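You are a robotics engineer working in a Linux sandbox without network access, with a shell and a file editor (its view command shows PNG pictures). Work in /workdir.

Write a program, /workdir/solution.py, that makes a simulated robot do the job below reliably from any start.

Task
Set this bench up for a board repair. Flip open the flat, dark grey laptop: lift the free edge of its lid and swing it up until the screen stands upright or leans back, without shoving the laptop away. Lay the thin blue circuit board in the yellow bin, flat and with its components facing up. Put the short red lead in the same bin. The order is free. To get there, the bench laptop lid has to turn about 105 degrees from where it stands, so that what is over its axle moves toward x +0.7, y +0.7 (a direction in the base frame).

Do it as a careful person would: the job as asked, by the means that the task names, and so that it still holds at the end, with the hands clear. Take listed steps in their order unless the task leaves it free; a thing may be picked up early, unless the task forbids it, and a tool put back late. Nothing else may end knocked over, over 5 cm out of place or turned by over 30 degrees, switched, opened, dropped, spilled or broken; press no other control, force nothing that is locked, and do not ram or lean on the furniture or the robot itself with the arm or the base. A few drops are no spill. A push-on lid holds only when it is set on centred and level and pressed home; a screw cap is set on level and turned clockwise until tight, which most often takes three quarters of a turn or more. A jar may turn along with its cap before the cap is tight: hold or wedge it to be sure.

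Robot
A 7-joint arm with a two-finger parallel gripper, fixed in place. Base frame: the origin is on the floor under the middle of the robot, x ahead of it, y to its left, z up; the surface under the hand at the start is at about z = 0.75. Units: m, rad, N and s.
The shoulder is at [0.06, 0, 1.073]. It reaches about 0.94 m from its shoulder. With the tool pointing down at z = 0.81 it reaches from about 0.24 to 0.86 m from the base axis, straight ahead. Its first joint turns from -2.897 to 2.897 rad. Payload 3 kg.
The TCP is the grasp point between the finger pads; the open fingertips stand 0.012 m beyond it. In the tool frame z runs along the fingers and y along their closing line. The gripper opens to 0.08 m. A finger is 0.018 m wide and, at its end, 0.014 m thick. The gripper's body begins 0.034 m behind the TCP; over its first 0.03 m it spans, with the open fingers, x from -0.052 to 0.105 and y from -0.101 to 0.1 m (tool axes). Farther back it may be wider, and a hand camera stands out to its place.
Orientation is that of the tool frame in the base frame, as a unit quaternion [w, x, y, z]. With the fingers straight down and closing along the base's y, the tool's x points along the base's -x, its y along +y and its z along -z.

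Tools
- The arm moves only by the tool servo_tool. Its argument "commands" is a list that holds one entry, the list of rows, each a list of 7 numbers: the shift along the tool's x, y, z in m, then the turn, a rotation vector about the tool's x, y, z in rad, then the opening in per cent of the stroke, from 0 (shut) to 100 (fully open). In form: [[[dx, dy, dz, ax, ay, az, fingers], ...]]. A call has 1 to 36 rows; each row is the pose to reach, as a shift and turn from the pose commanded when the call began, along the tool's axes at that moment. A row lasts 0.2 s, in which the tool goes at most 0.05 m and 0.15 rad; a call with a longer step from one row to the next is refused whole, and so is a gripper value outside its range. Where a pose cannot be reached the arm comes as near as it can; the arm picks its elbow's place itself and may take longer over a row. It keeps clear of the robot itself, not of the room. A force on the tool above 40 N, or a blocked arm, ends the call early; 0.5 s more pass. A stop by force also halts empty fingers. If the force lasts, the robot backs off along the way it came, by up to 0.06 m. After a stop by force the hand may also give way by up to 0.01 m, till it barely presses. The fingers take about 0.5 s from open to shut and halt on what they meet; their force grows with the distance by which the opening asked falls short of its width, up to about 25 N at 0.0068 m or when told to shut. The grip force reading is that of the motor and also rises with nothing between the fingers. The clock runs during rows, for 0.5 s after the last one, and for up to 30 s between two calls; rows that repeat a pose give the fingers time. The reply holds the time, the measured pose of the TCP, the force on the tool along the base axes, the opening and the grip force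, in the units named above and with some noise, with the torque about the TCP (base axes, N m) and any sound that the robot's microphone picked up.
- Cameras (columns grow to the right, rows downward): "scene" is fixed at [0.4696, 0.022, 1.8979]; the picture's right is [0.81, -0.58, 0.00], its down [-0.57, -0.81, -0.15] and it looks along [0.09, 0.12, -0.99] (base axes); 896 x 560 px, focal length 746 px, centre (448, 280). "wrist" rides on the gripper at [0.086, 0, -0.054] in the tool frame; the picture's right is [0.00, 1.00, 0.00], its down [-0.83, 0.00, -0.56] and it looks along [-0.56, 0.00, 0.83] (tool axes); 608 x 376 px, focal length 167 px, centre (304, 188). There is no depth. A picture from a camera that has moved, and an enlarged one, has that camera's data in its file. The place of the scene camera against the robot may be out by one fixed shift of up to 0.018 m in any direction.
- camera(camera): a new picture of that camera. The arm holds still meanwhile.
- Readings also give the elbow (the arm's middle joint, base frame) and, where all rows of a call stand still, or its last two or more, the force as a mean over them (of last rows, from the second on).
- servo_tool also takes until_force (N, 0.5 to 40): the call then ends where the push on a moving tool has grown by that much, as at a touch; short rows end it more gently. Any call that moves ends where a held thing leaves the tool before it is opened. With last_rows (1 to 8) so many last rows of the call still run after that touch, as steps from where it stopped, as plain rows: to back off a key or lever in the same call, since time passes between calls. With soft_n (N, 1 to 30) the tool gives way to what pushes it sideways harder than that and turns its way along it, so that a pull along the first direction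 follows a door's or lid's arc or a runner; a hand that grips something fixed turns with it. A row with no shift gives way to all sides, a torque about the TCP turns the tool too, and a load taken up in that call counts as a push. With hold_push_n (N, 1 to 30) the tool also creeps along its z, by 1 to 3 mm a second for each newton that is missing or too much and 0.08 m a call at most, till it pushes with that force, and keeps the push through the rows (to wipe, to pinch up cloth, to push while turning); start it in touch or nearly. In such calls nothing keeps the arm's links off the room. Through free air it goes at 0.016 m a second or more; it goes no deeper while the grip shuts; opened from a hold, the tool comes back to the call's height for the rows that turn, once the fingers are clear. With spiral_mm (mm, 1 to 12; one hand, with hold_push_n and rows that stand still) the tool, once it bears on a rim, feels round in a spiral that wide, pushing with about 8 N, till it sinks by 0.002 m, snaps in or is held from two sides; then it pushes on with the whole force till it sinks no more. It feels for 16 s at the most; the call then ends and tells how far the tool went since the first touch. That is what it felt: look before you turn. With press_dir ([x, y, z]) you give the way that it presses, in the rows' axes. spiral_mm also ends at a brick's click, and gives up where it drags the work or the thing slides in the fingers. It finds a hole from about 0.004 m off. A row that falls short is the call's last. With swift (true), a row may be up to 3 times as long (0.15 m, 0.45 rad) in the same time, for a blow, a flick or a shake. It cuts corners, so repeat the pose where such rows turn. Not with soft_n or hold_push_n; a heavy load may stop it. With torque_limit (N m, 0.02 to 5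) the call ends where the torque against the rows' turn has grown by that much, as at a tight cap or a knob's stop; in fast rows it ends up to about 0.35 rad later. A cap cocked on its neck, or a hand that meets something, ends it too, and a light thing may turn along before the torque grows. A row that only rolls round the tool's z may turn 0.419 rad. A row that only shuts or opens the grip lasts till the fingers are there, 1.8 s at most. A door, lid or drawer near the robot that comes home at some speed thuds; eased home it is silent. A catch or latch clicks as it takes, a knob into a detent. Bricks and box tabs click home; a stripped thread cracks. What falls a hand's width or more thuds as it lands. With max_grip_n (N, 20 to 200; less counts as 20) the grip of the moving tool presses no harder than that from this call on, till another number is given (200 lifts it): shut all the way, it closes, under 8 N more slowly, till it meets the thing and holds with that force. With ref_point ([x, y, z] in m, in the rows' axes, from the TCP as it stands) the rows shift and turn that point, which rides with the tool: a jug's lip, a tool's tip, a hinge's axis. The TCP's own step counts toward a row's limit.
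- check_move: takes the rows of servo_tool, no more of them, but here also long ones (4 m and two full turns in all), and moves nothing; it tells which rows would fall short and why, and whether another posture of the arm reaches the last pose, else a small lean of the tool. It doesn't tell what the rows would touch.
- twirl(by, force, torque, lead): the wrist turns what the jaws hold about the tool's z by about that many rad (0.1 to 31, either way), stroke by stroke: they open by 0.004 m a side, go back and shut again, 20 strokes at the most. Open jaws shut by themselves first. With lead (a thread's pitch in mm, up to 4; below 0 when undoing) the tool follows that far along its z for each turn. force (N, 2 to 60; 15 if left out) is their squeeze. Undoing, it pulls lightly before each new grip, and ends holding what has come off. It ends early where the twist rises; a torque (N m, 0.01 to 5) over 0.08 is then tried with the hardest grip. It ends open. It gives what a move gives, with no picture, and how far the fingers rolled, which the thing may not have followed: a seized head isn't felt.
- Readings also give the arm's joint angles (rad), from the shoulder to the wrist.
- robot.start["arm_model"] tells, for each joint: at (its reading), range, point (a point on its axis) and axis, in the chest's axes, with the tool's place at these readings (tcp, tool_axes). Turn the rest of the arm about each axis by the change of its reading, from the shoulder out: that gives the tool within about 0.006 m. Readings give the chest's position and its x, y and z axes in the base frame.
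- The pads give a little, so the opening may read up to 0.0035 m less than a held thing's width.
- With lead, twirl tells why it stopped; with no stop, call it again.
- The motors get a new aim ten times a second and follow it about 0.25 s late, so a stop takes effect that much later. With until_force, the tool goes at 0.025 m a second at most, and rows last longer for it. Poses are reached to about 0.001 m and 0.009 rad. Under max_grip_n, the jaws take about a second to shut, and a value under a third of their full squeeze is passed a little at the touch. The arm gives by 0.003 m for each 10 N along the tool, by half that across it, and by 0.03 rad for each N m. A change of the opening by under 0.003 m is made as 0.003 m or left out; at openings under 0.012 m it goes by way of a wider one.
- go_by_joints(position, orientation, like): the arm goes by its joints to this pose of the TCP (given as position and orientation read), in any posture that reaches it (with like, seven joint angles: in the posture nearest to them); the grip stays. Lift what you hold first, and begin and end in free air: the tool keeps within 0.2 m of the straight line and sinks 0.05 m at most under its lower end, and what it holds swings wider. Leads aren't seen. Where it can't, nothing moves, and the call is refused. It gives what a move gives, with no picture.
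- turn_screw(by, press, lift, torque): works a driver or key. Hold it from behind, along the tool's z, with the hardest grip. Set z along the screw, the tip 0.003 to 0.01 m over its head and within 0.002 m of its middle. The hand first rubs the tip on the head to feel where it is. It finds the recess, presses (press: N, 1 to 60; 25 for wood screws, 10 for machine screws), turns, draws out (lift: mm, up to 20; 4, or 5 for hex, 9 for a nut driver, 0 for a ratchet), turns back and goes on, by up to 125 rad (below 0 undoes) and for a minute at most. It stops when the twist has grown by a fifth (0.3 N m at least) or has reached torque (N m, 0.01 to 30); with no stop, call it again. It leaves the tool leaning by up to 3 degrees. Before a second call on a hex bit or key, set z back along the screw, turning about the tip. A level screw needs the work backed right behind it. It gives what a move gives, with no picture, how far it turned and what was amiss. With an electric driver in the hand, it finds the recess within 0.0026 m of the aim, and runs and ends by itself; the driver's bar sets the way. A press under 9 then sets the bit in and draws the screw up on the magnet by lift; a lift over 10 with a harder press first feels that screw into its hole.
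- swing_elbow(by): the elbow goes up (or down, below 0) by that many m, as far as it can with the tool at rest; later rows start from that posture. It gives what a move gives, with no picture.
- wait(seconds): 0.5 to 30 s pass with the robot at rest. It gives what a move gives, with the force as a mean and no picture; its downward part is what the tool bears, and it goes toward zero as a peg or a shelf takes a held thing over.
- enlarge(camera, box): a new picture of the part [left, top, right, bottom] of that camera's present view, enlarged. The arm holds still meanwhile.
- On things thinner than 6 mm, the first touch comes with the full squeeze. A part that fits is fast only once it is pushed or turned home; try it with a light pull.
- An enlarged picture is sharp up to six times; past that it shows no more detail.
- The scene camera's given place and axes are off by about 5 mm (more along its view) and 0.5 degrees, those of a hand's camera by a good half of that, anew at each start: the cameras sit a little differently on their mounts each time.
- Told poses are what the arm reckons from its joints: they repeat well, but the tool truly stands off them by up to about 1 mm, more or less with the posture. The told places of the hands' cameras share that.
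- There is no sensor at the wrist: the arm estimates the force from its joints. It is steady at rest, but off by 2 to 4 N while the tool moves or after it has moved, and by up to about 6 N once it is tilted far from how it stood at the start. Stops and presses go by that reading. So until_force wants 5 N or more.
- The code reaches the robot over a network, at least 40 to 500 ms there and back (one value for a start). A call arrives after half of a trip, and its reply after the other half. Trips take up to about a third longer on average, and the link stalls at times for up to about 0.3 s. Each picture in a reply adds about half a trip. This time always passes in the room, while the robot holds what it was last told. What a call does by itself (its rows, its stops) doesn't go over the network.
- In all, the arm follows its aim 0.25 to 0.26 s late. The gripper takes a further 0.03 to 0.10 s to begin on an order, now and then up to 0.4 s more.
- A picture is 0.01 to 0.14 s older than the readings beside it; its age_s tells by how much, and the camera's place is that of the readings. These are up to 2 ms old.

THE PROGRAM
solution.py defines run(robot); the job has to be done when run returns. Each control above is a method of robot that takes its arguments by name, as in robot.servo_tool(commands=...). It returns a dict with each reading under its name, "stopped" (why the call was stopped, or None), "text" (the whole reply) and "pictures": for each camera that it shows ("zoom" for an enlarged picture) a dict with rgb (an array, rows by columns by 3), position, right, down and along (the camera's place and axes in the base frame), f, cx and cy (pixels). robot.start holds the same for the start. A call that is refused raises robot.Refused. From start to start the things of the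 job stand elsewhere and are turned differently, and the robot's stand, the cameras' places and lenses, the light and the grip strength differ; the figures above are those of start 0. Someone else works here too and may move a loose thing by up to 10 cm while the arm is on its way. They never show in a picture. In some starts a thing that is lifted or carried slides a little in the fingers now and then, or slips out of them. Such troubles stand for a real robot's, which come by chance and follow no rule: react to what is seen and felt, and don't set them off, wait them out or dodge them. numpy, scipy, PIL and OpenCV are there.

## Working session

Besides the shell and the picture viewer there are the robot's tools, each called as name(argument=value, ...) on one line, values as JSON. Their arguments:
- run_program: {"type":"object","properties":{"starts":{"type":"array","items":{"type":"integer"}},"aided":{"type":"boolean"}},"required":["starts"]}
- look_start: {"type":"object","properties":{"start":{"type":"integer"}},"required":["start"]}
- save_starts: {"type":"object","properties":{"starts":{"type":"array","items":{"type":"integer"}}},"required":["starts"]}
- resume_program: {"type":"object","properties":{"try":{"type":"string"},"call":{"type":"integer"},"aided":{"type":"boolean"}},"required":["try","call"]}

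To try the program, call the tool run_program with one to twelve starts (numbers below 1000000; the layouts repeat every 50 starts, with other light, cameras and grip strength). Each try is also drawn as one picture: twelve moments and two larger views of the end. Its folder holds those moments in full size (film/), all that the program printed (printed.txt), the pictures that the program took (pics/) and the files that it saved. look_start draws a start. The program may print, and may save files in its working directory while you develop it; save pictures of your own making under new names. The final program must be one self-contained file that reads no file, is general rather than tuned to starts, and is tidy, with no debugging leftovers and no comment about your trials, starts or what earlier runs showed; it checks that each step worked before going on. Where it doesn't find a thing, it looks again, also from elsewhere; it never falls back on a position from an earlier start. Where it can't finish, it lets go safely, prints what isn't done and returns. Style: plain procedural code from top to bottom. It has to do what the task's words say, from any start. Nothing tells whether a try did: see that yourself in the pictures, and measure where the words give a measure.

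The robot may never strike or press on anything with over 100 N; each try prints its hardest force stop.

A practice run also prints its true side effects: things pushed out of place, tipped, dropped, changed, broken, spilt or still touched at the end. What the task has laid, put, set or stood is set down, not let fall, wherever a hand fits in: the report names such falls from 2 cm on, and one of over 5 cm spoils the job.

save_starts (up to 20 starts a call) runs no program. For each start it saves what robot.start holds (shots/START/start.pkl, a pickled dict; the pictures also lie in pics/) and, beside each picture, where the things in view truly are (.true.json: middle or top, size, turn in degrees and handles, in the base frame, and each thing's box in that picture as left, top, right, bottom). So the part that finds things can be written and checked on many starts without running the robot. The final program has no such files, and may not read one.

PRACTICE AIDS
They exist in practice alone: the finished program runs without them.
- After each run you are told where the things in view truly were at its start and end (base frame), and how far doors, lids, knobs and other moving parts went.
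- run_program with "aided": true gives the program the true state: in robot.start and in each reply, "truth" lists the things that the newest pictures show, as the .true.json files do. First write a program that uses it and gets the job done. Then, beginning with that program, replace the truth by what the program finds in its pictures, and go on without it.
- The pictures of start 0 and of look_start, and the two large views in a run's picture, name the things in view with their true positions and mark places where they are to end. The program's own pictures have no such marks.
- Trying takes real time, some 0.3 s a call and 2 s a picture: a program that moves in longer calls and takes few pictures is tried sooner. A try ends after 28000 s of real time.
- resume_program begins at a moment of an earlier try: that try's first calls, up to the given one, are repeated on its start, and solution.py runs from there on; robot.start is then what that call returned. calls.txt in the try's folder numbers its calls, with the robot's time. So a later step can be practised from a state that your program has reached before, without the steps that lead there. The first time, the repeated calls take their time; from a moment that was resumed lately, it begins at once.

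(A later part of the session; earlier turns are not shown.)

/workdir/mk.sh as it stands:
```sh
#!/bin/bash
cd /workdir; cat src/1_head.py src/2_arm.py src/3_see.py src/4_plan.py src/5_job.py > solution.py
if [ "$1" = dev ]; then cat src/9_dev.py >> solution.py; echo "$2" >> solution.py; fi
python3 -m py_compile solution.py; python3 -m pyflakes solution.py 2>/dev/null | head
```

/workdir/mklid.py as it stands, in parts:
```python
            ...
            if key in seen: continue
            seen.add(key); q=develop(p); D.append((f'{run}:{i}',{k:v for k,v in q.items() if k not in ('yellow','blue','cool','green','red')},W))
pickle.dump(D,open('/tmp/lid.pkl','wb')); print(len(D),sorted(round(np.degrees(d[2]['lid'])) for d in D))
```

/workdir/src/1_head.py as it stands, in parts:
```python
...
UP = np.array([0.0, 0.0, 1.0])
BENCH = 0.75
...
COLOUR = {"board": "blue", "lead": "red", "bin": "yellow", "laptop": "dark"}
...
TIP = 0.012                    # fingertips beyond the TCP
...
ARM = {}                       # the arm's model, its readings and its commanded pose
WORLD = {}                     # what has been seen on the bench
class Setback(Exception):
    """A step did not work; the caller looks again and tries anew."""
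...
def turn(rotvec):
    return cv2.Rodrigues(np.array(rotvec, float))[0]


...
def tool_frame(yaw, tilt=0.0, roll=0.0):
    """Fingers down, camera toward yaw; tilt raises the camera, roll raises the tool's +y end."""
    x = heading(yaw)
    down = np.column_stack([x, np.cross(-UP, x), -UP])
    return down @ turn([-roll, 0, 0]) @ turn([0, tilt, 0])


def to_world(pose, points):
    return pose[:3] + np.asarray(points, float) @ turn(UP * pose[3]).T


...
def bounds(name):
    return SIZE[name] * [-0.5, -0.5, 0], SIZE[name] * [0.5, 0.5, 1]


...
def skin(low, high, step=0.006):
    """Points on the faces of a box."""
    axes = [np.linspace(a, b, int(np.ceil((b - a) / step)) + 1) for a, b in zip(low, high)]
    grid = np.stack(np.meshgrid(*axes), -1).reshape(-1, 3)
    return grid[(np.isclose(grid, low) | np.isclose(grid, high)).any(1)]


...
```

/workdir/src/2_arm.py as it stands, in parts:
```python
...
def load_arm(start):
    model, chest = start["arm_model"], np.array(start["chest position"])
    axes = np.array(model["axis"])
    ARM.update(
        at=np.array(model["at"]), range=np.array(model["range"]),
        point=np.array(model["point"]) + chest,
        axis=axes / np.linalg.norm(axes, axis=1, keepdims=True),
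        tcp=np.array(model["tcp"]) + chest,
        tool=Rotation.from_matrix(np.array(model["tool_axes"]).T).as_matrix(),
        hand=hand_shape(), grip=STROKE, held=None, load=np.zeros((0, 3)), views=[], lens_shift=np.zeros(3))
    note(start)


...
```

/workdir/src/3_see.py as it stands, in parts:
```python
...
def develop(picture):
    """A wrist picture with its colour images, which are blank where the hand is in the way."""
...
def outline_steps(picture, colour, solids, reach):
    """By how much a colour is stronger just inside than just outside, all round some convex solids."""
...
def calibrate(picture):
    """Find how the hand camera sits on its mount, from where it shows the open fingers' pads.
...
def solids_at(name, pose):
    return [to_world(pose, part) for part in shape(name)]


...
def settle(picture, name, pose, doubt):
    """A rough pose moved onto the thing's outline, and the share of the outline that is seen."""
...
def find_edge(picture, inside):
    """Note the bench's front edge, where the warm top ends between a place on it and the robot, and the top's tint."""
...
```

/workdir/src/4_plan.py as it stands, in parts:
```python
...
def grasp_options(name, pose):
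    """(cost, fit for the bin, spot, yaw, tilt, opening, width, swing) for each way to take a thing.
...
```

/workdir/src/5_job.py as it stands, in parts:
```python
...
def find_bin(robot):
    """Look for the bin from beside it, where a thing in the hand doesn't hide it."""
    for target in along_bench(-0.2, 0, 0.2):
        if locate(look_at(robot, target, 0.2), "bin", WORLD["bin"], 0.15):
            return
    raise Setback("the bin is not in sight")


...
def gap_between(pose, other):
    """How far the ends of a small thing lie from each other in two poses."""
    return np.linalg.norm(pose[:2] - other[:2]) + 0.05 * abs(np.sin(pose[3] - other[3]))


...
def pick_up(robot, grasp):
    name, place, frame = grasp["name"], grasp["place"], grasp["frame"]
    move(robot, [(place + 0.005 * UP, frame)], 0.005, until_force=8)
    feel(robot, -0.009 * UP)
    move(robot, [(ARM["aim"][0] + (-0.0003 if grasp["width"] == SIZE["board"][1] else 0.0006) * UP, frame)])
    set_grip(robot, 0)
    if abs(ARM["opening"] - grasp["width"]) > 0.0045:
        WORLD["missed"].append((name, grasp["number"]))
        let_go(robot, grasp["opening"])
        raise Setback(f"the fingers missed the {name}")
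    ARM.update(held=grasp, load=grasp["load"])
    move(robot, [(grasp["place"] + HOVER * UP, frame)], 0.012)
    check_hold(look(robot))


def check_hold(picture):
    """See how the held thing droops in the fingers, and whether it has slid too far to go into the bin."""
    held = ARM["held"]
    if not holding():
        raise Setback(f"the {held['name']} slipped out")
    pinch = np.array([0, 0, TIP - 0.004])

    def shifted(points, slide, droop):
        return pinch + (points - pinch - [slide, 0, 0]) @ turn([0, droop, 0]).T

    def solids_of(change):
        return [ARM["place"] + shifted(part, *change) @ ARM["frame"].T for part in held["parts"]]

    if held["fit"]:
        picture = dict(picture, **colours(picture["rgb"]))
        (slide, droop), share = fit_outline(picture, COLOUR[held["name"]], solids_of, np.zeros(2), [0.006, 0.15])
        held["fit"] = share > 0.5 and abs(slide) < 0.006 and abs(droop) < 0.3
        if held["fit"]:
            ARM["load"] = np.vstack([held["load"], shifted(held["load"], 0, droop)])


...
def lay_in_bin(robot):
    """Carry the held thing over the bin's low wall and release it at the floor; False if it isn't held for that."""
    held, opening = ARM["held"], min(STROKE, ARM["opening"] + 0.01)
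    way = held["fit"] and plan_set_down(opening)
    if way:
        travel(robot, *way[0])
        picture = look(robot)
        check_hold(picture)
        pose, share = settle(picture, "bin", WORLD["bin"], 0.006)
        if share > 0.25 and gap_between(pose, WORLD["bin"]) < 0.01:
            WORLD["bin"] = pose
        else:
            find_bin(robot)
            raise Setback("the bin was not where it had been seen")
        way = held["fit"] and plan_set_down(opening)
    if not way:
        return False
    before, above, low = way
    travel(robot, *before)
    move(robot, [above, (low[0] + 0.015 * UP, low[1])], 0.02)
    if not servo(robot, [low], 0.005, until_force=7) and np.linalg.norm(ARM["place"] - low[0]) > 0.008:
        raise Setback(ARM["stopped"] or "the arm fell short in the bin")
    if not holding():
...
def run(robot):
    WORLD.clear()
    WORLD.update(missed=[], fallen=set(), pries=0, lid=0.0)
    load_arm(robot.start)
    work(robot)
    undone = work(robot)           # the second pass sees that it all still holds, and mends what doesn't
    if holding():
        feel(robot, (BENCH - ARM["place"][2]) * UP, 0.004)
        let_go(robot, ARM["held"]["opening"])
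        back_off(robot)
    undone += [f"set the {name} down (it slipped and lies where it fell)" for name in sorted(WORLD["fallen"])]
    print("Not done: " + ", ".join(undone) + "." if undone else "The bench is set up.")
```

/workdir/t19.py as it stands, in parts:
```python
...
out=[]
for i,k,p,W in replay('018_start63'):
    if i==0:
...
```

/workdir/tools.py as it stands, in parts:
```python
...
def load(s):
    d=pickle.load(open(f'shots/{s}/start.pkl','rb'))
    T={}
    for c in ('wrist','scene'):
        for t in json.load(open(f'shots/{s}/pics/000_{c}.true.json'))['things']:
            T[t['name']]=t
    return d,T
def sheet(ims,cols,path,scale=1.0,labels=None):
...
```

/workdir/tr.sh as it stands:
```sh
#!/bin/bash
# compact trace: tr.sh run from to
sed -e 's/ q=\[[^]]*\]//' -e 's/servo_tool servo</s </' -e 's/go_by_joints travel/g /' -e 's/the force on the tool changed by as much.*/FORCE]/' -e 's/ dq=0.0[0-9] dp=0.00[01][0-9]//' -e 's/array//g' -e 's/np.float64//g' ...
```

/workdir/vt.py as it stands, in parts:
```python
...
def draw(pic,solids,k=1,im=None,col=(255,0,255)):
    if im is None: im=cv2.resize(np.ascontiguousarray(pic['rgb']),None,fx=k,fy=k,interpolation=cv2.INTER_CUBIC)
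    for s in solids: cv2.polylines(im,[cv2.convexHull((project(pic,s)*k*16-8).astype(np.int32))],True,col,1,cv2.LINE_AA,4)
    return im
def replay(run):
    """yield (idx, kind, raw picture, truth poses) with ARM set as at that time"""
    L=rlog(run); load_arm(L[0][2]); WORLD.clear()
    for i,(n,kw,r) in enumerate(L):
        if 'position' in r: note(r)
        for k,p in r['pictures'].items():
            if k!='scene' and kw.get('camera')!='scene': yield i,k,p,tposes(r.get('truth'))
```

```bash
cd /workdir && python3 - <<'E'
def sub(f,a,b):
    s=open(f).read(); assert s.count(a)==1,(f,a,s.count(a)); open(f,'w').write(s.replace(a,b))
sub('src/5_job.py','''    def shifted(points, slide, droop):
        return pinch + (points - pinch - [slide, 0, 0]) @ turn([0, droop, 0]).T
''','''    def shifted(points, droop, slide=0.0, across=0.0):
        return pinch + (points - pinch - [slide, across, 0]) @ turn([0, droop, 0]).T
''')
sub('src/5_job.py','''        (slide, droop), share = fit_outline(picture, COLOUR[held["name"]], solids_of, np.zeros(2), [0.006, 0.15])
''','''        doubts = [0.15, 0.006, 0.002]
        (droop, slide, _), share = fit_outline(picture, COLOUR[held["name"]], solids_of, np.zeros(3), doubts)
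''')
sub('src/5_job.py','''shifted(held["load"], 0, droop)''','''shifted(held["load"], droop)''')
E
cat > t21.py <<'E'
from vt import *
import glob,sys,re
def canon(name):
    pose=np.array([0.5,0,BENCH,0.]); o=[o for o in grasp_options(name,pose) if o[1]][0]
    _,fit,spot,yaw,tilt,opening,width,swing=o
    place, frame = spot + (0.009 * abs(np.sin(tilt)) + TIP * np.cos(tilt)) * UP, tool_frame(yaw, tilt)
    return dict(name=name,width=width,fit=True,load=(to_world(pose,skin(*bounds(name)))-place)@frame,parts=[(p-place)@frame for p in solids_at(name,pose)])
_fo=fit_outline
def fit_outline(*a):
    global LAST
    LAST=_fo(*a); return LAST
rng=np.random.default_rng(0); R={'board':[],'lead':[]}
for f in sorted(glob.glob('runs/01[4578]*/trace.txt')):
    run=f.split('/')[1]; idx={}; n=0
    for l in open(f):
        w=l.split()
        if w[0].isdigit(): n=int(w[0])
        elif 'check_hold' in l and 'fit None' not in l and len(idx)<6 or 'check_hold' in l and 'fit None' not in l and run=='018_start63' and 300<n<400: idx[n]=('board' if '-0.028 ' in l.split('load')[1].split('true')[0] else 'lead',l.split('true')[1].strip())
    for i,k,p,W in replay(run):
        if i>0 and len(ARM['views'])<4 and ARM['opening']>0.079: calibrate(p)
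        if i in (1,3) and 'bin' in W: find_edge(develop(p),W['bin'])
        if i in idx:
            name=idx[i][0]; base=ARM['lens_shift'].copy()
            for j in range(3):
                ARM['lens_shift']=base+(j>0)*rng.normal(0,0.0012,3)
                ARM['held']=canon(name); check_hold(develop(p)); R[name].append((j,*LAST[0],LAST[1]))
                if not ARM['held']['fit'] or LAST[1]<0.55: print(run,i,name,j,LAST,idx[i][1])
            ARM['lens_shift']=base
for n in R:
    r=np.array(R[n])
    for sel in (r[:,0]==0,r[:,0]>0): print(n,sel.sum(),'min',r[sel,1:].min(0),'mean',r[sel,1:].mean(0),'max',r[sel,1:].max(0))
E
python3 t21.py
```

```text
Traceback (most recent call last):
  File "/workdir/t21.py", line 26, in <module>
    ARM['held']=canon(name); check_hold(develop(p)); R[name].append((j,*LAST[0],LAST[1]))
                                                                        ^^^^
NameError: name 'LAST' is not defined
```

```bash
cd /workdir && sed -i 's/^rng=np.random.default_rng(0); R={/import vt; vt.fit_outline=fit_outline\nrng=np.random.default_rng(0); R={/' t21.py && python3 t21.py
```

```text
015_start52 16 board 0 (array([ 0.0621, -0.0248,  0.0052]), np.float64(0.1652892561983471)) [-0.0188 -0.0283  0.0761] tilt 0 (0.1s)
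015_start52 16 board 1 (array([ 0.06  , -0.0253,  0.0056]), np.float64(0.1652892561983471)) [-0.0188 -0.0283  0.0761] tilt 0 (0.1s)
015_start52 16 board 2 (array([ 0.328 , -0.036 ,  0.0045]), np.float64(0.15702479338842976)) [-0.0188 -0.0283  0.0761] tilt 0 (0.1s)
017_start102 68 lead 1 (array([-0.0139,  0.0066, -0.0019]), np.float64(0.6846473029045643)) [-0.0401  0.0002  0.0055] tilt 0 (0.1s)
017_start102 70 lead 1 (array([-0.0199,  0.0076, -0.0011]), np.float64(0.6929460580912863)) [-0.0402 -0.0003  0.0054] tilt 10 (0.1s)
017_start102 70 lead 2 (array([-0.0183,  0.0066, -0.0003]), np.float64(0.6970954356846473)) [-0.0402 -0.0003  0.0054] tilt 10 (0.1s)
017_start55 21 board 2 (array([ 0.2032, -0.0096,  0.0006]), np.float64(0.5289256198347108)) [-0.0313 -0.0293  0.0141] tilt 21 (0.0s)
017_start55 27 board 0 (array([ 0.3075, -0.0087, -0.0059]), np.float64(0.628099173553719)) [-0.0305 -0.0287  0.0197] tilt 29 (0.0s)
017_start55 27 board 1 (array([ 0.3062, -0.0073, -0.0034]), np.float64(0.6446280991735537)) [-0.0305 -0.0287  0.0197] tilt 29 (0.0s)
017_start55 27 board 2 (array([ 0.308 , -0.0066, -0.0056]), np.float64(0.628099173553719)) [-0.0305 -0.0287  0.0197] tilt 29 (0.0s)
018_start102 16 board 1 (array([ 0.1172, -0.0051,  0.0002]), np.float64(0.512396694214876)) [-0.0319 -0.0293  0.0078] tilt 0 (0.0s)
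018_start55 56 lead 0 (array([ 0.1877, -0.0062, -0.0003]), np.float64(0.7219917012448133)) [-0.0373  0.0002  0.0121] tilt 19 (0.1s)
018_start63 305 lead 2 (array([-0.0074,  0.0063, -0.0002]), np.float64(0.7012448132780082)) [-0.0423  0.0007  0.0046] tilt 0 (0.1s)
018_start63 326 lead 2 (array([ 0.0112,  0.0066, -0.001 ]), np.float64(0.6804979253112033)) [-0.0425  0.0002  0.0052] tilt 1 (0.1s)
018_start63 368 lead 1 (array([-0.0057,  0.0073, -0.0013]), np.float64(0.6929460580912863)) [-0.0415  0.0008  0.0053] tilt 0 (0.1s)
board 61 min [-0.0187 -0.0248 -0.0059  0.1653] mean [ 0.0231 -0.0017  0.      0.7051] max [0.3075 0.0022 0.0052 0.7851]
board 122 min [-0.018  -0.036  -0.0056  0.157 ] mean [ 0.0276 -0.0018 -0.      0.6945] max [0.328  0.0048 0.0056 0.7934]
lead 56 min [-0.0218 -0.0062 -0.0012  0.6763] mean [ 0.0225  0.0016 -0.0001  0.7247] max [0.1877 0.0051 0.0013 0.7718]
lead 112 min [-0.0375 -0.0059 -0.0032  0.6763] mean [ 0.0222  0.0022 -0.0001  0.7249] max [0.2008 0.0076 0.0042 0.7759]
```

```bash
cd /workdir && grep -H "settle bin" runs/01[4578]*/trace.txt | sed -e 's/runs.//; s/.trace.txt://; s/# settle bin//' | awk '{$1=$1};1' | sort -k7 -n | awk '{printf "%s | ", $0; if (NR%2==0) print ""}'; echo; grep -n "#" runs/018_start102/trace.txt | sed -n 10,32p | cut -c1-200
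```

```text
014_start11 err 0.7 -0.1 -0.2 share 0.28 gap 5.2 | 014_start4 err 0.3 -1.3 0.0 share 0.28 gap 4.4 | 
015_start13 err 2.2 0.0 -0.5 share 0.28 gap 1.3 | 015_start14 err 0.7 0.5 0.1 share 0.28 gap 1.6 | 
015_start52 err 0.6 1.1 0.0 share 0.28 gap 1.1 | 014_start10 err 1.7 0.6 -0.3 share 0.29 gap 1.9 | 
014_start12 err 1.1 0.2 0.1 share 0.29 gap 2.8 | 014_start9 err 0.4 -3.2 -0.1 share 0.29 gap 5.5 | 
015_start16 err 1.5 0.0 0.0 share 0.29 gap 2.7 | 015_start17 err 0.8 -0.4 -0.0 share 0.29 gap 0.6 | 
015_start18 err 1.1 1.6 0.4 share 0.29 gap 1.7 | 015_start53 err 1.2 -0.6 -0.5 share 0.29 gap 1.6 | 
014_start4 err -0.4 -0.2 -0.4 share 0.30 gap 4.1 | 014_start6 err 0.8 0.3 0.2 share 0.30 gap 6.9 | 
015_start14 err 0.4 0.9 0.5 share 0.30 gap 2.3 | 014_start11 err -0.1 -0.0 0.1 share 0.31 gap 6.5 | 
015_start13 err 1.0 0.4 -0.1 share 0.31 gap 4.4 | 015_start19 err 0.4 0.2 0.2 share 0.31 gap 5.6 | 
015_start19 err 2.2 0.0 0.2 share 0.31 gap 2.0 | 015_start52 err -0.4 1.5 0.2 share 0.31 gap 0.9 | 
014_start10 err 1.2 0.9 0.0 share 0.32 gap 0.4 | 015_start50 err 0.8 1.1 0.5 share 0.32 gap 5.1 | 
014_start12 err 0.2 2.2 -0.0 share 0.33 gap 1.8 | 015_start53 err 1.1 -0.5 0.1 share 0.33 gap 3.0 | 
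014_start9 err 0.4 -2.0 -0.1 share 0.34 gap 2.6 | 015_start16 err 1.4 0.9 0.3 share 0.34 gap 5.2 | 
015_start18 err 0.3 2.6 0.1 share 0.34 gap 2.7 | 015_start17 err 0.4 -0.1 0.6 share 0.36 gap 3.5 | 
015_start50 err 2.4 0.0 0.2 share 0.36 gap 1.5 | 014_start6 err 0.4 -0.0 -0.2 share 0.37 gap 2.7 | 

15:   # plan_grasp board {'place': array([ 0.4218, -0.3439,  0.7642]), 'opening': np.float64(0.022), 'fit': True} [-0.0693  0.0077 -0.9976] (0.0s)
19:   # locate board True err -0.1 -0.4 0.2 share 0.83 z=0.08 (0.2s)
28:   # check_hold ok True fit (array([-0.0005,  0.0215]), np.float64(0.6528925619834711)) load centre [-0.0319 -0.028   0.0112] true [-0.0319 -0.0293  0.0078] tilt 0 (0.0s)
29:   # plan_set_down [-0.038  -0.0282  0.037 ] [ 0.     -0.2419 -0.9703] (2.4s)
32:   # check_hold ok True fit (array([-0.0013,  0.004 ]), np.float64(0.7520661157024794)) load centre [-0.0319 -0.028   0.0112] true [-0.0323 -0.0292  0.0072] tilt 10 (0.0s)
35:   # locate bin True err -0.5 1.1 0.0 share 0.89 z=0.20 (0.9s)
36:   # SETBACK the bin was not where it had been seen
37:   # plan_set_down [-0.038  -0.0282  0.037 ] [ 0.     -0.2419 -0.9703] (2.0s)
40:   # check_hold ok True fit (array([-0.0007,  0.0038]), np.float64(0.71900826446281)) load centre [-0.0319 -0.028   0.0112] true [-0.0315 -0.0291  0.0077] tilt 10 (0.0s)
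43:   # locate bin True err -0.2 0.6 -0.9 share 0.90 z=0.20 (1.0s)
44:   # SETBACK the bin was not where it had been seen
45:   # plan_set_down [-0.038  -0.0282  0.037 ] [ 0.     -0.2419 -0.9703] (2.1s)
48:   # check_hold ok True fit (array([-0.0006,  0.007 ]), np.float64(0.7520661157024794)) load centre [-0.0319 -0.028   0.0112] true [-0.0321 -0.0292  0.0079] tilt 10 (0.0s)
49:   # plan_set_down [-0.038  -0.0282  0.037 ] [ 0.     -0.2419 -0.9703] (2.0s)
60:   # locate bin True err 0.7 0.3 -0.2 share 0.99 z=0.22 (1.0s)
61:   # locate board True err 0.3 -0.1 0.7 share 0.99 z=0.22 (0.3s)
64:   # locate lead True err 0.3 0.0 0.7 share 0.92 z=0.22 (0.4s)
65:   # plan_grasp lead {'place': array([ 0.75  , -0.5223,  0.7649]), 'opening': np.float64(0.042826024221928626), 'fit': False} [ 0.2348 -0.6538 -0.7193] (1.2s)
70:   # locate lead True err -0.1 -0.4 0.6 share 0.88 z=0.09 (0.3s)
79:   # check_hold ok False fit None load centre [-0.0069  0.      0.0071] true [-0.0066 -0.      0.0071] tilt 1 (0.0s)
89:   # locate bin True err -0.3 1.8 0.5 share 0.99 z=0.22 (1.2s)
90:   # locate lead True err 0.9 -0.3 0.3 share 0.92 z=0.22 (0.4s)
91:   # plan_grasp lead {'place': array([ 0.5681, -0.3944,  0.7626]), 'opening': np.float64(0.024), 'fit': np.True_} [-0.0242  0.0654 -0.9976] (0.0s)
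```

```bash
cd /workdir && grep -n "camera look<lay_in_bin" runs/018_start102/trace.txt runs/018_start55/trace.txt | cut -c1-80; cat > t22.py <<'E'
from vt import *
out=[]
for run,idx in (('018_start102',(22,26,72)),('018_start55',(21,))):
  for i,k,p,W in replay(run):
    if i>0 and len(ARM['views'])<4 and ARM['opening']>0.079: calibrate(p)
    if i in (1,3) and 'bin' in W: find_edge(develop(p),W['bin'])
    if 'bin' in W: B=W['bin']
    if i in idx:
        q=develop(p); pose,sh=settle(q,'bin',B,0.006); st=outline_steps(q,'yellow',solids_at('bin',pose),3); print(run,i,sh,gap_between(pose,B),(st!=0).sum(),len(st))
        out.append(draw(q,solids_at('bin',pose),1))
sheet(out,2,'pics/binchk.png')
E
python3 t22.py
```

```text
runs/018_start102/trace.txt:31:18 camera look<lay_in_bin<stow<persist cpu=9
runs/018_start102/trace.txt:39:22 camera look<lay_in_bin<stow<persist cpu=12
runs/018_start102/trace.txt:47:26 camera look<lay_in_bin<stow<persist cpu=15
runs/018_start102/trace.txt:107:72 camera look<lay_in_bin<stow<persist cpu=25
runs/018_start102/trace.txt:115:76 camera look<lay_in_bin<stow<persist cpu=29
runs/018_start55/trace.txt:36:21 camera look<lay_in_bin<stow<persist cpu=9
runs/018_start55/trace.txt:45:26 camera look<lay_in_bin<stow<persist cpu=13
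runs/018_start55/trace.txt:79:51 camera look<lay_in_bin<stow<persist cpu=19
runs/018_start55/trace.txt:88:56 camera look<lay_in_bin<stow<persist cpu=22
018_start102 22 0.25555555555555554 0.0013544428494686224 23 90
018_start102 26 0.25555555555555554 0.0017693812423989891 23 90
018_start102 72 0.3 0.0019036721531268406 27 90
018_start55 21 0.2777777777777778 0.0017528969352514183 25 90
```

View /workdir/pics/binchk.png

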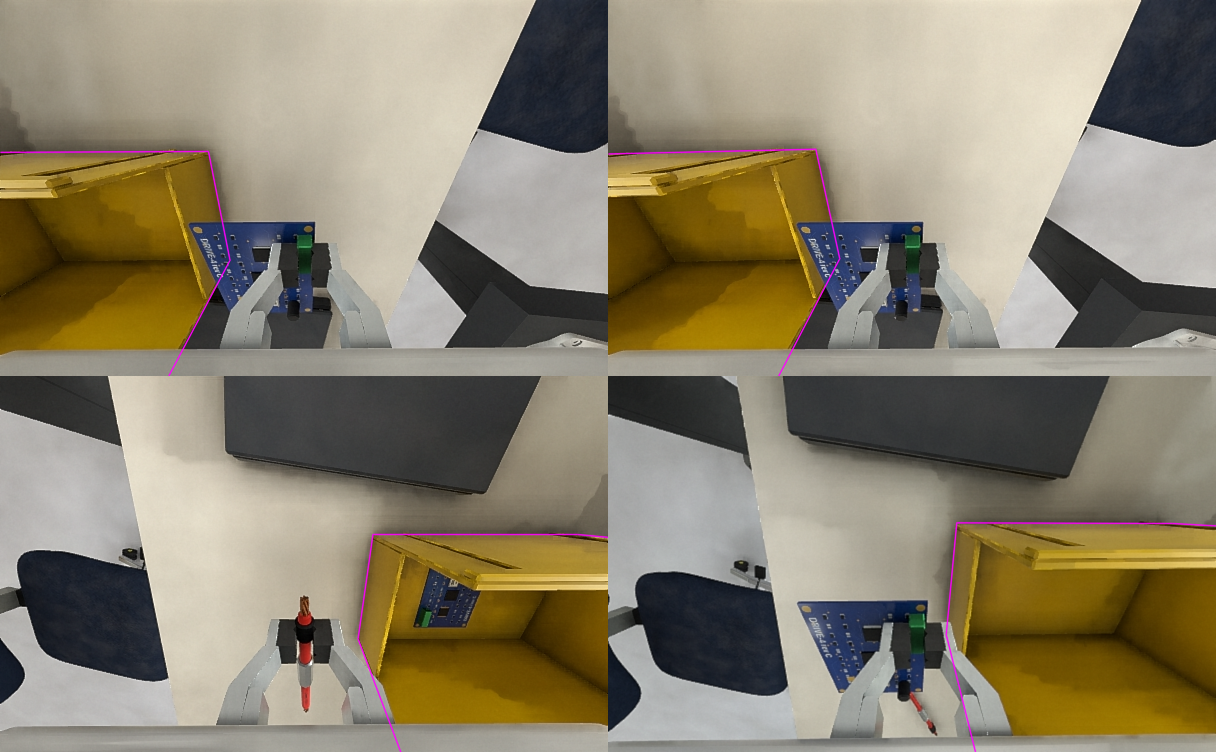

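```bash
cd /workdir && python3 - <<'E'
def sub(f,a,b):
    s=open(f).read(); assert s.count(a)==1,(f,a,s.count(a)); open(f,'w').write(s.replace(a,b))
sub('src/5_job.py','''        if share > 0.25 and gap_between(pose, WORLD["bin"]) < 0.01:
            WORLD["bin"] = pose
        else:
            find_bin(robot)
            raise Setback("the bin was not where it had been seen")
''','''        if share < 0.2 or gap_between(pose, WORLD["bin"]) > 0.012:      # only its near corner is in view
            find_bin(robot)
            raise Setback("the bin is not where it was seen")
        WORLD["bin"] = pose
''')
sub('src/5_job.py','''        held["fit"] = share > 0.5 and abs(slide) < 0.006 and abs(droop) < 0.3
        if held["fit"]:
            ARM["load"] = np.vstack([held["load"], shifted(held["load"], droop)])
''','''        slack = 1 + 0.15 * WORLD["slid"].count(held["name"])      # what shows at every grasp is the camera's error
        held["fit"] = share > 0.5 / slack and abs(slide) < 0.006 * slack and abs(droop) < 0.3
        if held["fit"]:
            ARM["load"] = np.vstack([held["load"], shifted(held["load"], droop)])
        else:
            WORLD["slid"].append(held["name"])
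''')
sub('src/5_job.py','missed=[], fallen','missed=[], slid=[], fallen')
E
./mk.sh dev
```

```text
(no output)
```

run_program(starts=[63,54,56,58,59,61,62,64,65,66,67,68], aided=true)

```text
start 63: the program ran to its end; ended at 144 s after 86 calls; force stops 0; side effects: none; picture: runs/019_start63/film.png
truly, at the start (base frame, m): bench laptop lid middle [0.354, 0.523, 0.774], turned to -0.0 degrees (shut 0.0, open 125.0); motor driver board middle [0.538, 0.162, 0.756], turned 88.0 degrees; yellow parts bin 901 top [0.672, 0.431, 0.754], turned -37.0 degrees; red spliced lead middle [0.66, 0.097, 0.755], turned 25.0 degrees
truly, at the end (base frame, m): bench laptop lid middle [0.457, 0.627, 0.882], turned to 105.5 degrees (shut 0.0, open 125.0); motor driver board middle [0.677, 0.429, 0.76], turned 143.0 degrees; yellow parts bin 901 top [0.672, 0.431, 0.754], turned -37.0 degrees; red spliced lead middle [0.628, 0.38, 0.759], turned -36.0 degrees; bench laptop middle [0.352, 0.524, 0.759], turned -45.0 degrees; yellow parts bin middle [0.672, 0.431, 0.81], turned -37.0 degrees
truly, parts that move: bench laptop lid turns from 0 (shut) to 125 (open) degrees: -0 at the start, -0 to 105.5 on the way, 105.5 at the end
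The bench is set up.

start 54: the program ran to its end; ended at 166 s after 101 calls; force stops 0; side effects: none; picture: runs/019_start54/film.png
truly, at the start (base frame, m): bench laptop lid middle [0.054, 0.62, 0.774], turned to -0.0 degrees (shut 0.0, open 125.0); motor driver board middle [0.353, 0.532, 0.756], turned -138.0 degrees; yellow parts bin 901 top [0.344, 0.78, 0.754], turned 8.0 degrees; red spliced lead middle [0.547, 0.668, 0.755], turned 29.0 degrees
truly, at the end (base frame, m): bench laptop lid middle [0.054, 0.767, 0.882], turned to 105.3 degrees (shut 0.0, open 125.0); motor driver board middle [0.352, 0.773, 0.76], turned -172.0 degrees; yellow parts bin 901 top [0.344, 0.78, 0.754], turned 8.0 degrees; red spliced lead middle [0.353, 0.713, 0.759], turned 8.0 degrees; bench laptop middle [0.054, 0.62, 0.759], turned 0.0 degrees; yellow parts bin middle [0.344, 0.78, 0.81], turned 8.0 degrees
truly, parts that move: bench laptop lid turns from 0 (shut) to 125 (open) degrees: -0 at the start, -0 to 105.3 on the way, 105.3 at the end
The bench is set up.

start 56: the program ran to its end; ended at 215 s after 130 calls; force stops 0; side effects: none; picture: runs/019_start56/film.png
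truly, at the start (base frame, m): bench laptop lid middle [0.439, 0.367, 0.774], turned to -0.0 degrees (shut 0.0, open 125.0); motor driver board middle [0.573, 0.165, 0.756], turned -125.0 degrees; yellow parts bin 901 top [0.757, 0.275, 0.754], turned -37.0 degrees; red spliced lead middle [0.897, 0.103, 0.755], turned 122.0 degrees; bench laptop middle [0.439, 0.367, 0.759], turned -45.0 degrees
truly, at the end (base frame, m): bench laptop lid middle [0.542, 0.47, 0.883], turned to 104.6 degrees (shut 0.0, open 125.0); motor driver board middle [0.764, 0.272, 0.76], turned 143.0 degrees; yellow parts bin 901 top [0.757, 0.275, 0.754], turned -37.0 degrees; red spliced lead middle [0.714, 0.223, 0.759], turned 143.0 degrees; bench laptop middle [0.439, 0.367, 0.759], turned -45.0 degrees; yellow parts bin middle [0.757, 0.275, 0.81], turned -37.0 degrees
truly, parts that move: bench laptop lid turns from 0 (shut) to 125 (open) degrees: -0 at the start, -0 to 104.6 on the way, 104.6 at the end
The bench is set up.

start 58: the program ran to its end; ended at 234 s after 119 calls; force stops 0; side effects: none; picture: runs/019_start58/film.png
truly, at the start (base frame, m): bench laptop lid middle [0.57, -0.123, 0.774], turned to -0.0 degrees (shut 0.0, open 125.0); motor driver board middle [0.578, -0.672, 0.756], turned -110.0 degrees; yellow parts bin 901 top [0.73, -0.413, 0.754], turned -82.0 degrees; red spliced lead middle [0.431, -0.656, 0.755], turned 75.0 degrees
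truly, at the end (base frame, m): bench laptop lid middle [0.715, -0.123, 0.883], turned to 104.7 degrees (shut 0.0, open 125.0); motor driver board middle [0.734, -0.42, 0.76], turned 98.0 degrees; yellow parts bin 901 top [0.73, -0.413, 0.754], turned -82.0 degrees; red spliced lead middle [0.664, -0.425, 0.759], turned 98.0 degrees; bench laptop middle [0.57, -0.123, 0.759], turned -90.0 degrees; yellow parts bin middle [0.73, -0.413, 0.81], turned -82.0 degrees
truly, parts that move: bench laptop lid turns from 0 (shut) to 125 (open) degrees: -0 at the start, -0 to 104.7 on the way, 104.7 at the end
The bench is set up.

start 59: the program ran to its end; ended at 204 s after 124 calls; force stops 0; side effects: none; picture: runs/019_start59/film.png
truly, at the start (base frame, m): bench laptop lid middle [0.274, 0.462, 0.774], turned to -0.0 degrees (shut 0.0, open 125.0); motor driver board middle [0.423, 0.131, 0.756], turned -145.0 degrees; yellow parts bin 901 top [0.592, 0.37, 0.754], turned -37.0 degrees; red spliced lead middle [0.516, 0.221, 0.755], turned -56.0 degrees; bench laptop middle [0.274, 0.462, 0.759], turned -45.0 degrees
truly, at the end (base frame, m): bench laptop lid middle [0.378, 0.565, 0.882], turned to 105.6 degrees (shut 0.0, open 125.0); motor driver board middle [0.599, 0.368, 0.76], turned 143.0 degrees; yellow parts bin 901 top [0.592, 0.37, 0.754], turned -37.0 degrees; red spliced lead middle [0.554, 0.315, 0.759], turned -37.0 degrees; bench laptop middle [0.273, 0.462, 0.759], turned -45.0 degrees; yellow parts bin middle [0.592, 0.37, 0.81], turned -37.0 degrees
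truly, parts that move: bench laptop lid turns from 0 (shut) to 125 (open) degrees: -0 at the start, -0 to 105.6 on the way, 105.6 at the end
The bench is set up.

start 61: the program ran to its end; ended at 175 s after 99 calls; force stops 0; side effects: none; picture: runs/019_start61/film.png
truly, at the start (base frame, m): bench laptop lid middle [0.543, 0.263, 0.774], turned to -0.0 degrees (shut 0.0, open 125.0); motor driver board middle [0.64, -0.009, 0.756], turned 128.0 degrees; yellow parts bin 901 top [0.861, 0.171, 0.754], turned -37.0 degrees; red spliced lead middle [0.933, -0.025, 0.755], turned 1.0 degrees; bench laptop middle [0.543, 0.263, 0.759], turned -45.0 degrees
truly, at the end (base frame, m): bench laptop lid middle [0.647, 0.367, 0.882], turned to 105.6 degrees (shut 0.0, open 125.0); motor driver board middle [0.869, 0.167, 0.76], turned 143.0 degrees; yellow parts bin 901 top [0.861, 0.171, 0.754], turned -37.0 degrees; red spliced lead middle [0.822, 0.114, 0.759], turned 143.0 degrees; bench laptop middle [0.542, 0.263, 0.759], turned -45.0 degrees; yellow parts bin middle [0.861, 0.171, 0.81], turned -37.0 degrees
truly, parts that move: bench laptop lid turns from 0 (shut) to 125 (open) degrees: -0 at the start, -0 to 105.6 on the way, 105.6 at the end
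The bench is set up.

start 62: the program ran to its end; ended at 186 s after 99 calls; force stops 0; side effects: none; picture: runs/019_start62/film.png
truly, at the start (base frame, m): bench laptop lid middle [0.339, 0.397, 0.774], turned to -0.0 degrees (shut 0.0, open 125.0); motor driver board middle [0.754, 0.116, 0.756], turned -37.0 degrees; yellow parts bin 901 top [0.657, 0.305, 0.754], turned -37.0 degrees; red spliced lead middle [0.704, 0.048, 0.755], turned 154.0 degrees; bench laptop middle [0.339, 0.397, 0.759], turned -45.0 degrees; blue wire spool middle [0.233, 0.686, 0.783], turned -45.0 degrees; cable glands box middle [0.396, 0.891, 1.08], turned -45.0 degrees; red wire spool middle [0.389, 0.672, 0.783], turned -45.0 degrees
truly, at the end (base frame, m): bench laptop lid middle [0.442, 0.5, 0.883], turned to 105.1 degrees (shut 0.0, open 125.0); motor driver board middle [0.664, 0.303, 0.76], turned 142.0 degrees; yellow parts bin 901 top [0.657, 0.305, 0.754], turned -37.0 degrees; red spliced lead middle [0.613, 0.252, 0.759], turned 143.0 degrees; bench laptop middle [0.338, 0.397, 0.759], turned -45.0 degrees; yellow parts bin middle [0.657, 0.305, 0.81], turned -37.0 degrees
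truly, parts that move: bench laptop lid turns from 0 (shut) to 125 (open) degrees: -0 at the start, -0 to 105.1 on the way, 105.1 at the end
The bench is set up.

start 64: the program ran to its end; ended at 154 s after 89 calls; force stops 0; side effects: none; picture: runs/019_start64/film.png
truly, at the start (base frame, m): bench laptop lid middle [0.409, 0.397, 0.774], turned to -0.0 degrees (shut 0.0, open 125.0); motor driver board middle [0.631, 0.114, 0.756], turned 116.0 degrees; yellow parts bin 901 top [0.727, 0.305, 0.754], turned -37.0 degrees; red spliced lead middle [0.803, -0.144, 0.755], turned 96.0 degrees
truly, at the end (base frame, m): bench laptop lid middle [0.512, 0.501, 0.883], turned to 105.1 degrees (shut 0.0, open 125.0); motor driver board middle [0.735, 0.301, 0.76], turned 143.0 degrees; yellow parts bin 901 top [0.727, 0.305, 0.754], turned -37.0 degrees; red spliced lead middle [0.688, 0.249, 0.759], turned 143.0 degrees; bench laptop middle [0.408, 0.398, 0.759], turned -45.0 degrees; yellow parts bin middle [0.727, 0.305, 0.81], turned -37.0 degrees
truly, parts that move: bench laptop lid turns from 0 (shut) to 125 (open) degrees: -0 at the start, -0 to 105.1 on the way, 105.1 at the end
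The bench is set up.

start 65: the program ran to its end; ended at 166 s after 99 calls; force stops 0; side effects: none; picture: runs/019_start65/film.png
truly, at the start (base frame, m): bench laptop lid middle [0.48, 0.326, 0.774], turned to -0.0 degrees (shut 0.0, open 125.0); motor driver board middle [0.61, 0.025, 0.756], turned 26.0 degrees; yellow parts bin 901 top [0.798, 0.234, 0.754], turned -37.0 degrees; red spliced lead middle [0.892, 0.091, 0.755], turned 15.0 degrees
truly, at the end (base frame, m): bench laptop lid middle [0.583, 0.429, 0.883], turned to 105.0 degrees (shut 0.0, open 125.0); motor driver board middle [0.806, 0.233, 0.76], turned 142.0 degrees; yellow parts bin 901 top [0.798, 0.234, 0.754], turned -37.0 degrees; red spliced lead middle [0.756, 0.18, 0.759], turned -37.0 degrees; bench laptop middle [0.48, 0.326, 0.759], turned -45.0 degrees; yellow parts bin middle [0.798, 0.234, 0.81], turned -37.0 degrees
truly, parts that move: bench laptop lid turns from 0 (shut) to 125 (open) degrees: -0 at the start, -0 to 105 on the way, 105 at the end
The bench is set up.

start 66: the program ran to its end; ended at 227 s after 126 calls; force stops 0; side effects: none; picture: runs/019_start66/film.png
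truly, at the start (base frame, m): bench laptop lid middle [0.481, 0.396, 0.774], turned to -0.0 degrees (shut 0.0, open 125.0); motor driver board middle [0.66, 0.061, 0.756], turned -152.0 degrees; yellow parts bin 901 top [0.799, 0.304, 0.754], turned -37.0 degrees; red spliced lead middle [0.863, 0.131, 0.755], turned -88.0 degrees
truly, at the end (base frame, m): bench laptop lid middle [0.585, 0.499, 0.882], turned to 105.7 degrees (shut 0.0, open 125.0); motor driver board middle [0.806, 0.301, 0.76], turned 142.0 degrees; yellow parts bin 901 top [0.799, 0.304, 0.754], turned -37.0 degrees; red spliced lead middle [0.762, 0.247, 0.759], turned -37.0 degrees; bench laptop middle [0.48, 0.396, 0.759], turned -45.0 degrees; yellow parts bin middle [0.799, 0.304, 0.81], turned -37.0 degrees
truly, parts that move: bench laptop lid turns from 0 (shut) to 125 (open) degrees: -0 at the start, -0 to 105.7 on the way, 105.7 at the end
Setback: the board is not where it was seen
The bench is set up.

start 67: the program ran to its end; ended at 163 s after 96 calls; force stops 0; side effects: none; picture: runs/019_start67/film.png
truly, at the start (base frame, m): bench laptop lid middle [0.345, 0.532, 0.774], turned to -0.0 degrees (shut 0.0, open 125.0); motor driver board middle [0.546, 0.182, 0.756], turned -73.0 degrees; yellow parts bin 901 top [0.663, 0.44, 0.754], turned -37.0 degrees; red spliced lead middle [0.669, 0.147, 0.755], turned -108.0 degrees
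truly, at the end (base frame, m): bench laptop lid middle [0.449, 0.635, 0.882], turned to 105.5 degrees (shut 0.0, open 125.0); motor driver board middle [0.644, 0.415, 0.76], turned -38.0 degrees; yellow parts bin 901 top [0.663, 0.44, 0.754], turned -37.0 degrees; red spliced lead middle [0.622, 0.38, 0.759], turned -38.0 degrees; bench laptop middle [0.344, 0.532, 0.759], turned -45.0 degrees; yellow parts bin middle [0.663, 0.44, 0.81], turned -37.0 degrees
truly, parts that move: bench laptop lid turns from 0 (shut) to 125 (open) degrees: -0 at the start, -0 to 105.5 on the way, 105.5 at the end
Setback: stopped in row 6: the held thing left the tool; the commanded pose is now the measured one
The bench is set up.

start 68: the program ran to its end; ended at 147 s after 80 calls; force stops 0; side effects: none; picture: runs/019_start68/film.png
truly, at the start (base frame, m): bench laptop lid middle [0.371, 0.356, 0.774], turned to -0.0 degrees (shut 0.0, open 125.0); motor driver board middle [0.525, 0.148, 0.756], turned 80.0 degrees; yellow parts bin 901 top [0.689, 0.264, 0.754], turned -37.0 degrees; red spliced lead middle [0.833, -0.18, 0.755], turned 141.0 degrees
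truly, at the end (base frame, m): bench laptop lid middle [0.474, 0.46, 0.882], turned to 105.3 degrees (shut 0.0, open 125.0); motor driver board middle [0.695, 0.263, 0.76], turned 143.0 degrees; yellow parts bin 901 top [0.689, 0.264, 0.754], turned -37.0 degrees; red spliced lead middle [0.644, 0.211, 0.759], turned 144.0 degrees; bench laptop middle [0.37, 0.356, 0.759], turned -45.0 degrees; yellow parts bin middle [0.689, 0.264, 0.81], turned -37.0 degrees
truly, parts that move: bench laptop lid turns from 0 (shut) to 125 (open) degrees: -0 at the start, -0 to 105.3 on the way, 105.3 at the end
The bench is set up.
```

```bash
cd /workdir; python3 st.py 019; python3 -c "
from tools import *
d,T=load(0)
for n in T:
    if 'bin' in n and 'yellow' in n: print(T[n])
"; grep -h "calibrate" runs/019*/trace.txt | awk '{print $(NF-1)}' | paste - - - - - -
```

```text
019_start66 10 # SETBACK the board is not where it was seen
019_start67 17 # SETBACK stopped in row 6: the held thing left the tool; the commanded pose is now the measured one
('lid', 'crack', 'True', '') 14 low [(0.95, '019_start59:110'), (0.95, '019_start63:72')] hi 0.99 | worst [(1.6, '019_start67:82'), (-0.12, '019_start63:72'), (3.8, '019_start67:82')]
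('lid', 'open', 'True', '') 24 low [(0.91, '019_start59:118'), (0.92, '019_start67:90')] hi 0.99 | worst [(0.8, '019_start56:124'), (-0.09, '019_start62:93'), (3.7, '019_start67:90')]
('lid', 'shut', 'True', '') 12 low [(0.95, '019_start68:56'), (0.95, '019_start67:72')] hi 0.99 | worst [(2.9, '019_start66:102'), (-0.23, '019_start67:72'), (3.2, '019_start61:75')]
('locate', 'bin', 'False', 'hi') 7 low [(0.32, '019_start54:1'), (0.63, '019_start63:5')] hi 0.79 | worst [(0, '019_start54:1'), (0, '019_start54:1'), (0, '019_start54:1')]
('locate', 'bin', 'True', 'hi') 101 low [(0.81, '019_start59:24'), (0.82, '019_start66:1')] hi 0.99 | worst [(7.6, '019_start59:24'), (6.4, '019_start59:24'), (3.2, '019_start56:28')]
('locate', 'board', 'False', 'hi') 4 low [(0.0, '019_start59:52'), (0.37, '019_start67:5')] hi 0.77 | worst [(0, '019_start59:50'), (0, '019_start59:50'), (0, '019_start59:50')]
('locate', 'board', 'True', 'hi') 55 low [(0.77, '019_start67:7'), (0.77, '019_start59:5')] hi 0.99 | worst [(1.6, '019_start54:97'), (2.5, '019_start59:54'), (1.5, '019_start58:3')]
('locate', 'board', 'True', 'lo') 24 low [(0.7, '019_start59:27'), (0.7, '019_start59:29')] hi 0.9 | worst [(1.5, '019_start56:12'), (2.0, '019_start56:8'), (1.1, '019_start67:24')]
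('locate', 'laptop', 'True', 'hi') 12 low [(0.93, '019_start67:3'), (0.95, '019_start59:3')] hi 0.99 | worst [(2.4, '019_start63:3'), (7.0, '019_start67:3'), (0.4, '019_start65:3')]
('locate', 'lead', 'True', 'hi') 54 low [(0.83, '019_start64:3'), (0.87, '019_start58:3')] hi 0.98 | worst [(4.7, '019_start68:3'), (2.2, '019_start56:128'), (0.9, '019_start63:3')]
('locate', 'lead', 'True', 'lo') 20 low [(0.79, '019_start54:35'), (0.79, '019_start61:33')] hi 0.9 | worst [(2.0, '019_start59:59'), (1.4, '019_start54:35'), (0.7, '019_start63:33')]
('settle', 'bin', '', '') 24 low [(0.28, '019_start54:20'), (0.29, '019_start63:18')] hi 0.37 | worst [(3.4, '019_start65:18'), (2.1, '019_start63:43'), (0.7, '019_start62:38')]
('settle', 'board', '', '') 20 low [(0.14, '019_start66:10'), (0.76, '019_start56:35')] hi 0.92 | worst [(25.8, '019_start66:10'), (40.9, '019_start66:10'), (1.7, '019_start66:10')]
('settle', 'laptop', '', '') 13 low [(0.91, '019_start64:67'), (0.92, '019_start67:74')] hi 0.99 | worst [(2.7, '019_start61:77'), (2.7, '019_start56:108'), (0.3, '019_start56:108')]
('settle', 'lead', '', '') 18 low [(0.51, '019_start61:35'), (0.74, '019_start54:37')] hi 0.82 | worst [(4.0, '019_start65:55'), (1.3, '019_start54:57'), (1.2, '019_start61:35')]
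{'name': 'yellow parts bin 901', 'top': [0.68, 0.281, 0.754], 'size': [0.136, 0.216], 'yaw': -37.0}
{'name': 'yellow parts bin', 'centre': [0.68, 0.281, 0.81], 'size': [0.158, 0.23, 0.12], 'yaw': -37.0, 'tilt': 0, 'foot_top_z': [0.75, 0.87], 'box': [403, 80, 519, 256]}
0.99	0.99	0.99	0.99	0.99	0.99
0.78	0.79	0.85	0.86	0.86	0.87
0.84	0.86	0.89	0.88	0.88	0.88
0.88	0.88	0.90	0.91	0.92	0.92
0.86	0.86	0.95	0.94	0.94	0.94
0.90	0.97	0.97	0.98	0.98	0.98
0.64	0.80	0.86	0.86	0.88	0.88
0.90	0.96	0.98	0.98	0.99	0.99
0.93	0.93	0.95	0.95	0.95	0.94
0.95	0.95	0.98	0.98	0.98	0.98
0.85	0.90	0.90	0.91	0.94	0.94
0.93	0.93	0.93	0.93	0.94	0.94
```

```bash
cd /workdir && cat > show.py <<'E'
from vt import *
import sys
out=[];lab=[]
for a in sys.argv[1:]:
  run,idx=a.split(':'); idx=[int(x) for x in idx.split(',')]
  for i,k,p,W in replay(run):
    if i in idx: out.append(p['rgb']); lab.append(f'{run}:{i}')
sheet(out,2,'pics/show.png',labels=lab)
E
python3 show.py 019_start59:24,50,52,54 019_start67:5 019_start61:35 019_start54:1 019_start63:5; ./tr.sh 019_start59 44 56 | cut -c1-170
```

```text
44 s <set_grip<let_go<lay_in_bin t=72.2 p=[0.6017, 0.3296, 0.7866] F=[0.0, -1.3, 1.0] op=0.017
45 s <move<lay_in_bin<stow t=73.8 p=[0.6018, 0.3293, 0.8573] F=[0.9, -2.2, -1.7] op=0.017
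46 s <move<lay_in_bin<stow t=75.8 p=[0.4874, 0.1773, 0.8679] F=[0.1, -1.1, -0.3] op=0.017
47 s <set_grip<let_go<stow t=77.4 p=[0.4867, 0.1777, 0.8679] F=[-0.5, -2.0, -1.0] op=0.0798
48 g <look_at<find<stow t=80.0 p=[0.5497, 0.3295, 1.0003] F=[-0.3, -2.0, -1.4] op=0.0798
49 g <look_at<find<stow t=81.0 p=[0.5499, 0.3286, 0.9707] F=[1.0, 0.2, 0.7] op=0.0798
50 camera look<look_at<find<stow
   # calibrate [ 0.0063 -0.0036 -0.0065] 0.92 (0.3s)
   # locate bin True err 1.1 0.5 0.1 share 0.92 z=0.22 (1.0s)
   # locate board False  share 0.44 z=0.22 (0.3s)
51 g <look_at<find<stow t=85.0 p=[0.6349, 0.0607, 0.9704] F=[0.7, -0.5, -0.4] op=0.0798
52 camera look<look_at<find<stow
   # calibrate [ 0.0061 -0.0039 -0.0061] 0.92 (0.3s)
   # locate board False  share 0.00 z=0.22 (0.1s)
53 g <look_at<find<stow t=87.9 p=[0.4586, 0.2372, 0.97] F=[-1.1, 0.3, 0.9] op=0.0798
54 camera look<look_at<find<stow
   # locate bin True err 3.2 1.9 1.1 share 0.99 z=0.22 (0.9s)
   # locate board True err 1.2 -2.5 0.1 share 0.99 z=0.22 (0.3s)
55 g <look_at<find<stow t=91.0 p=[0.4721, 0.181, 0.9698] F=[0.7, -0.6, -1.1] op=0.0798
56 camera look<look_at<find<stow
   # locate bin True err 4.2 3.5 2.0 share 0.96 z=0.22 (0.9s)
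   # locate lead True err -2.0 0.2 0.1 share 0.96 z=0.22 (0.3s)
   # plan_grasp lead {'place': ([0.5432, 0.1814, 0.7645]), 'opening': (0.024), 'fit': False} [-0.2102  0.3101 -0.9272] (0.5s)
```

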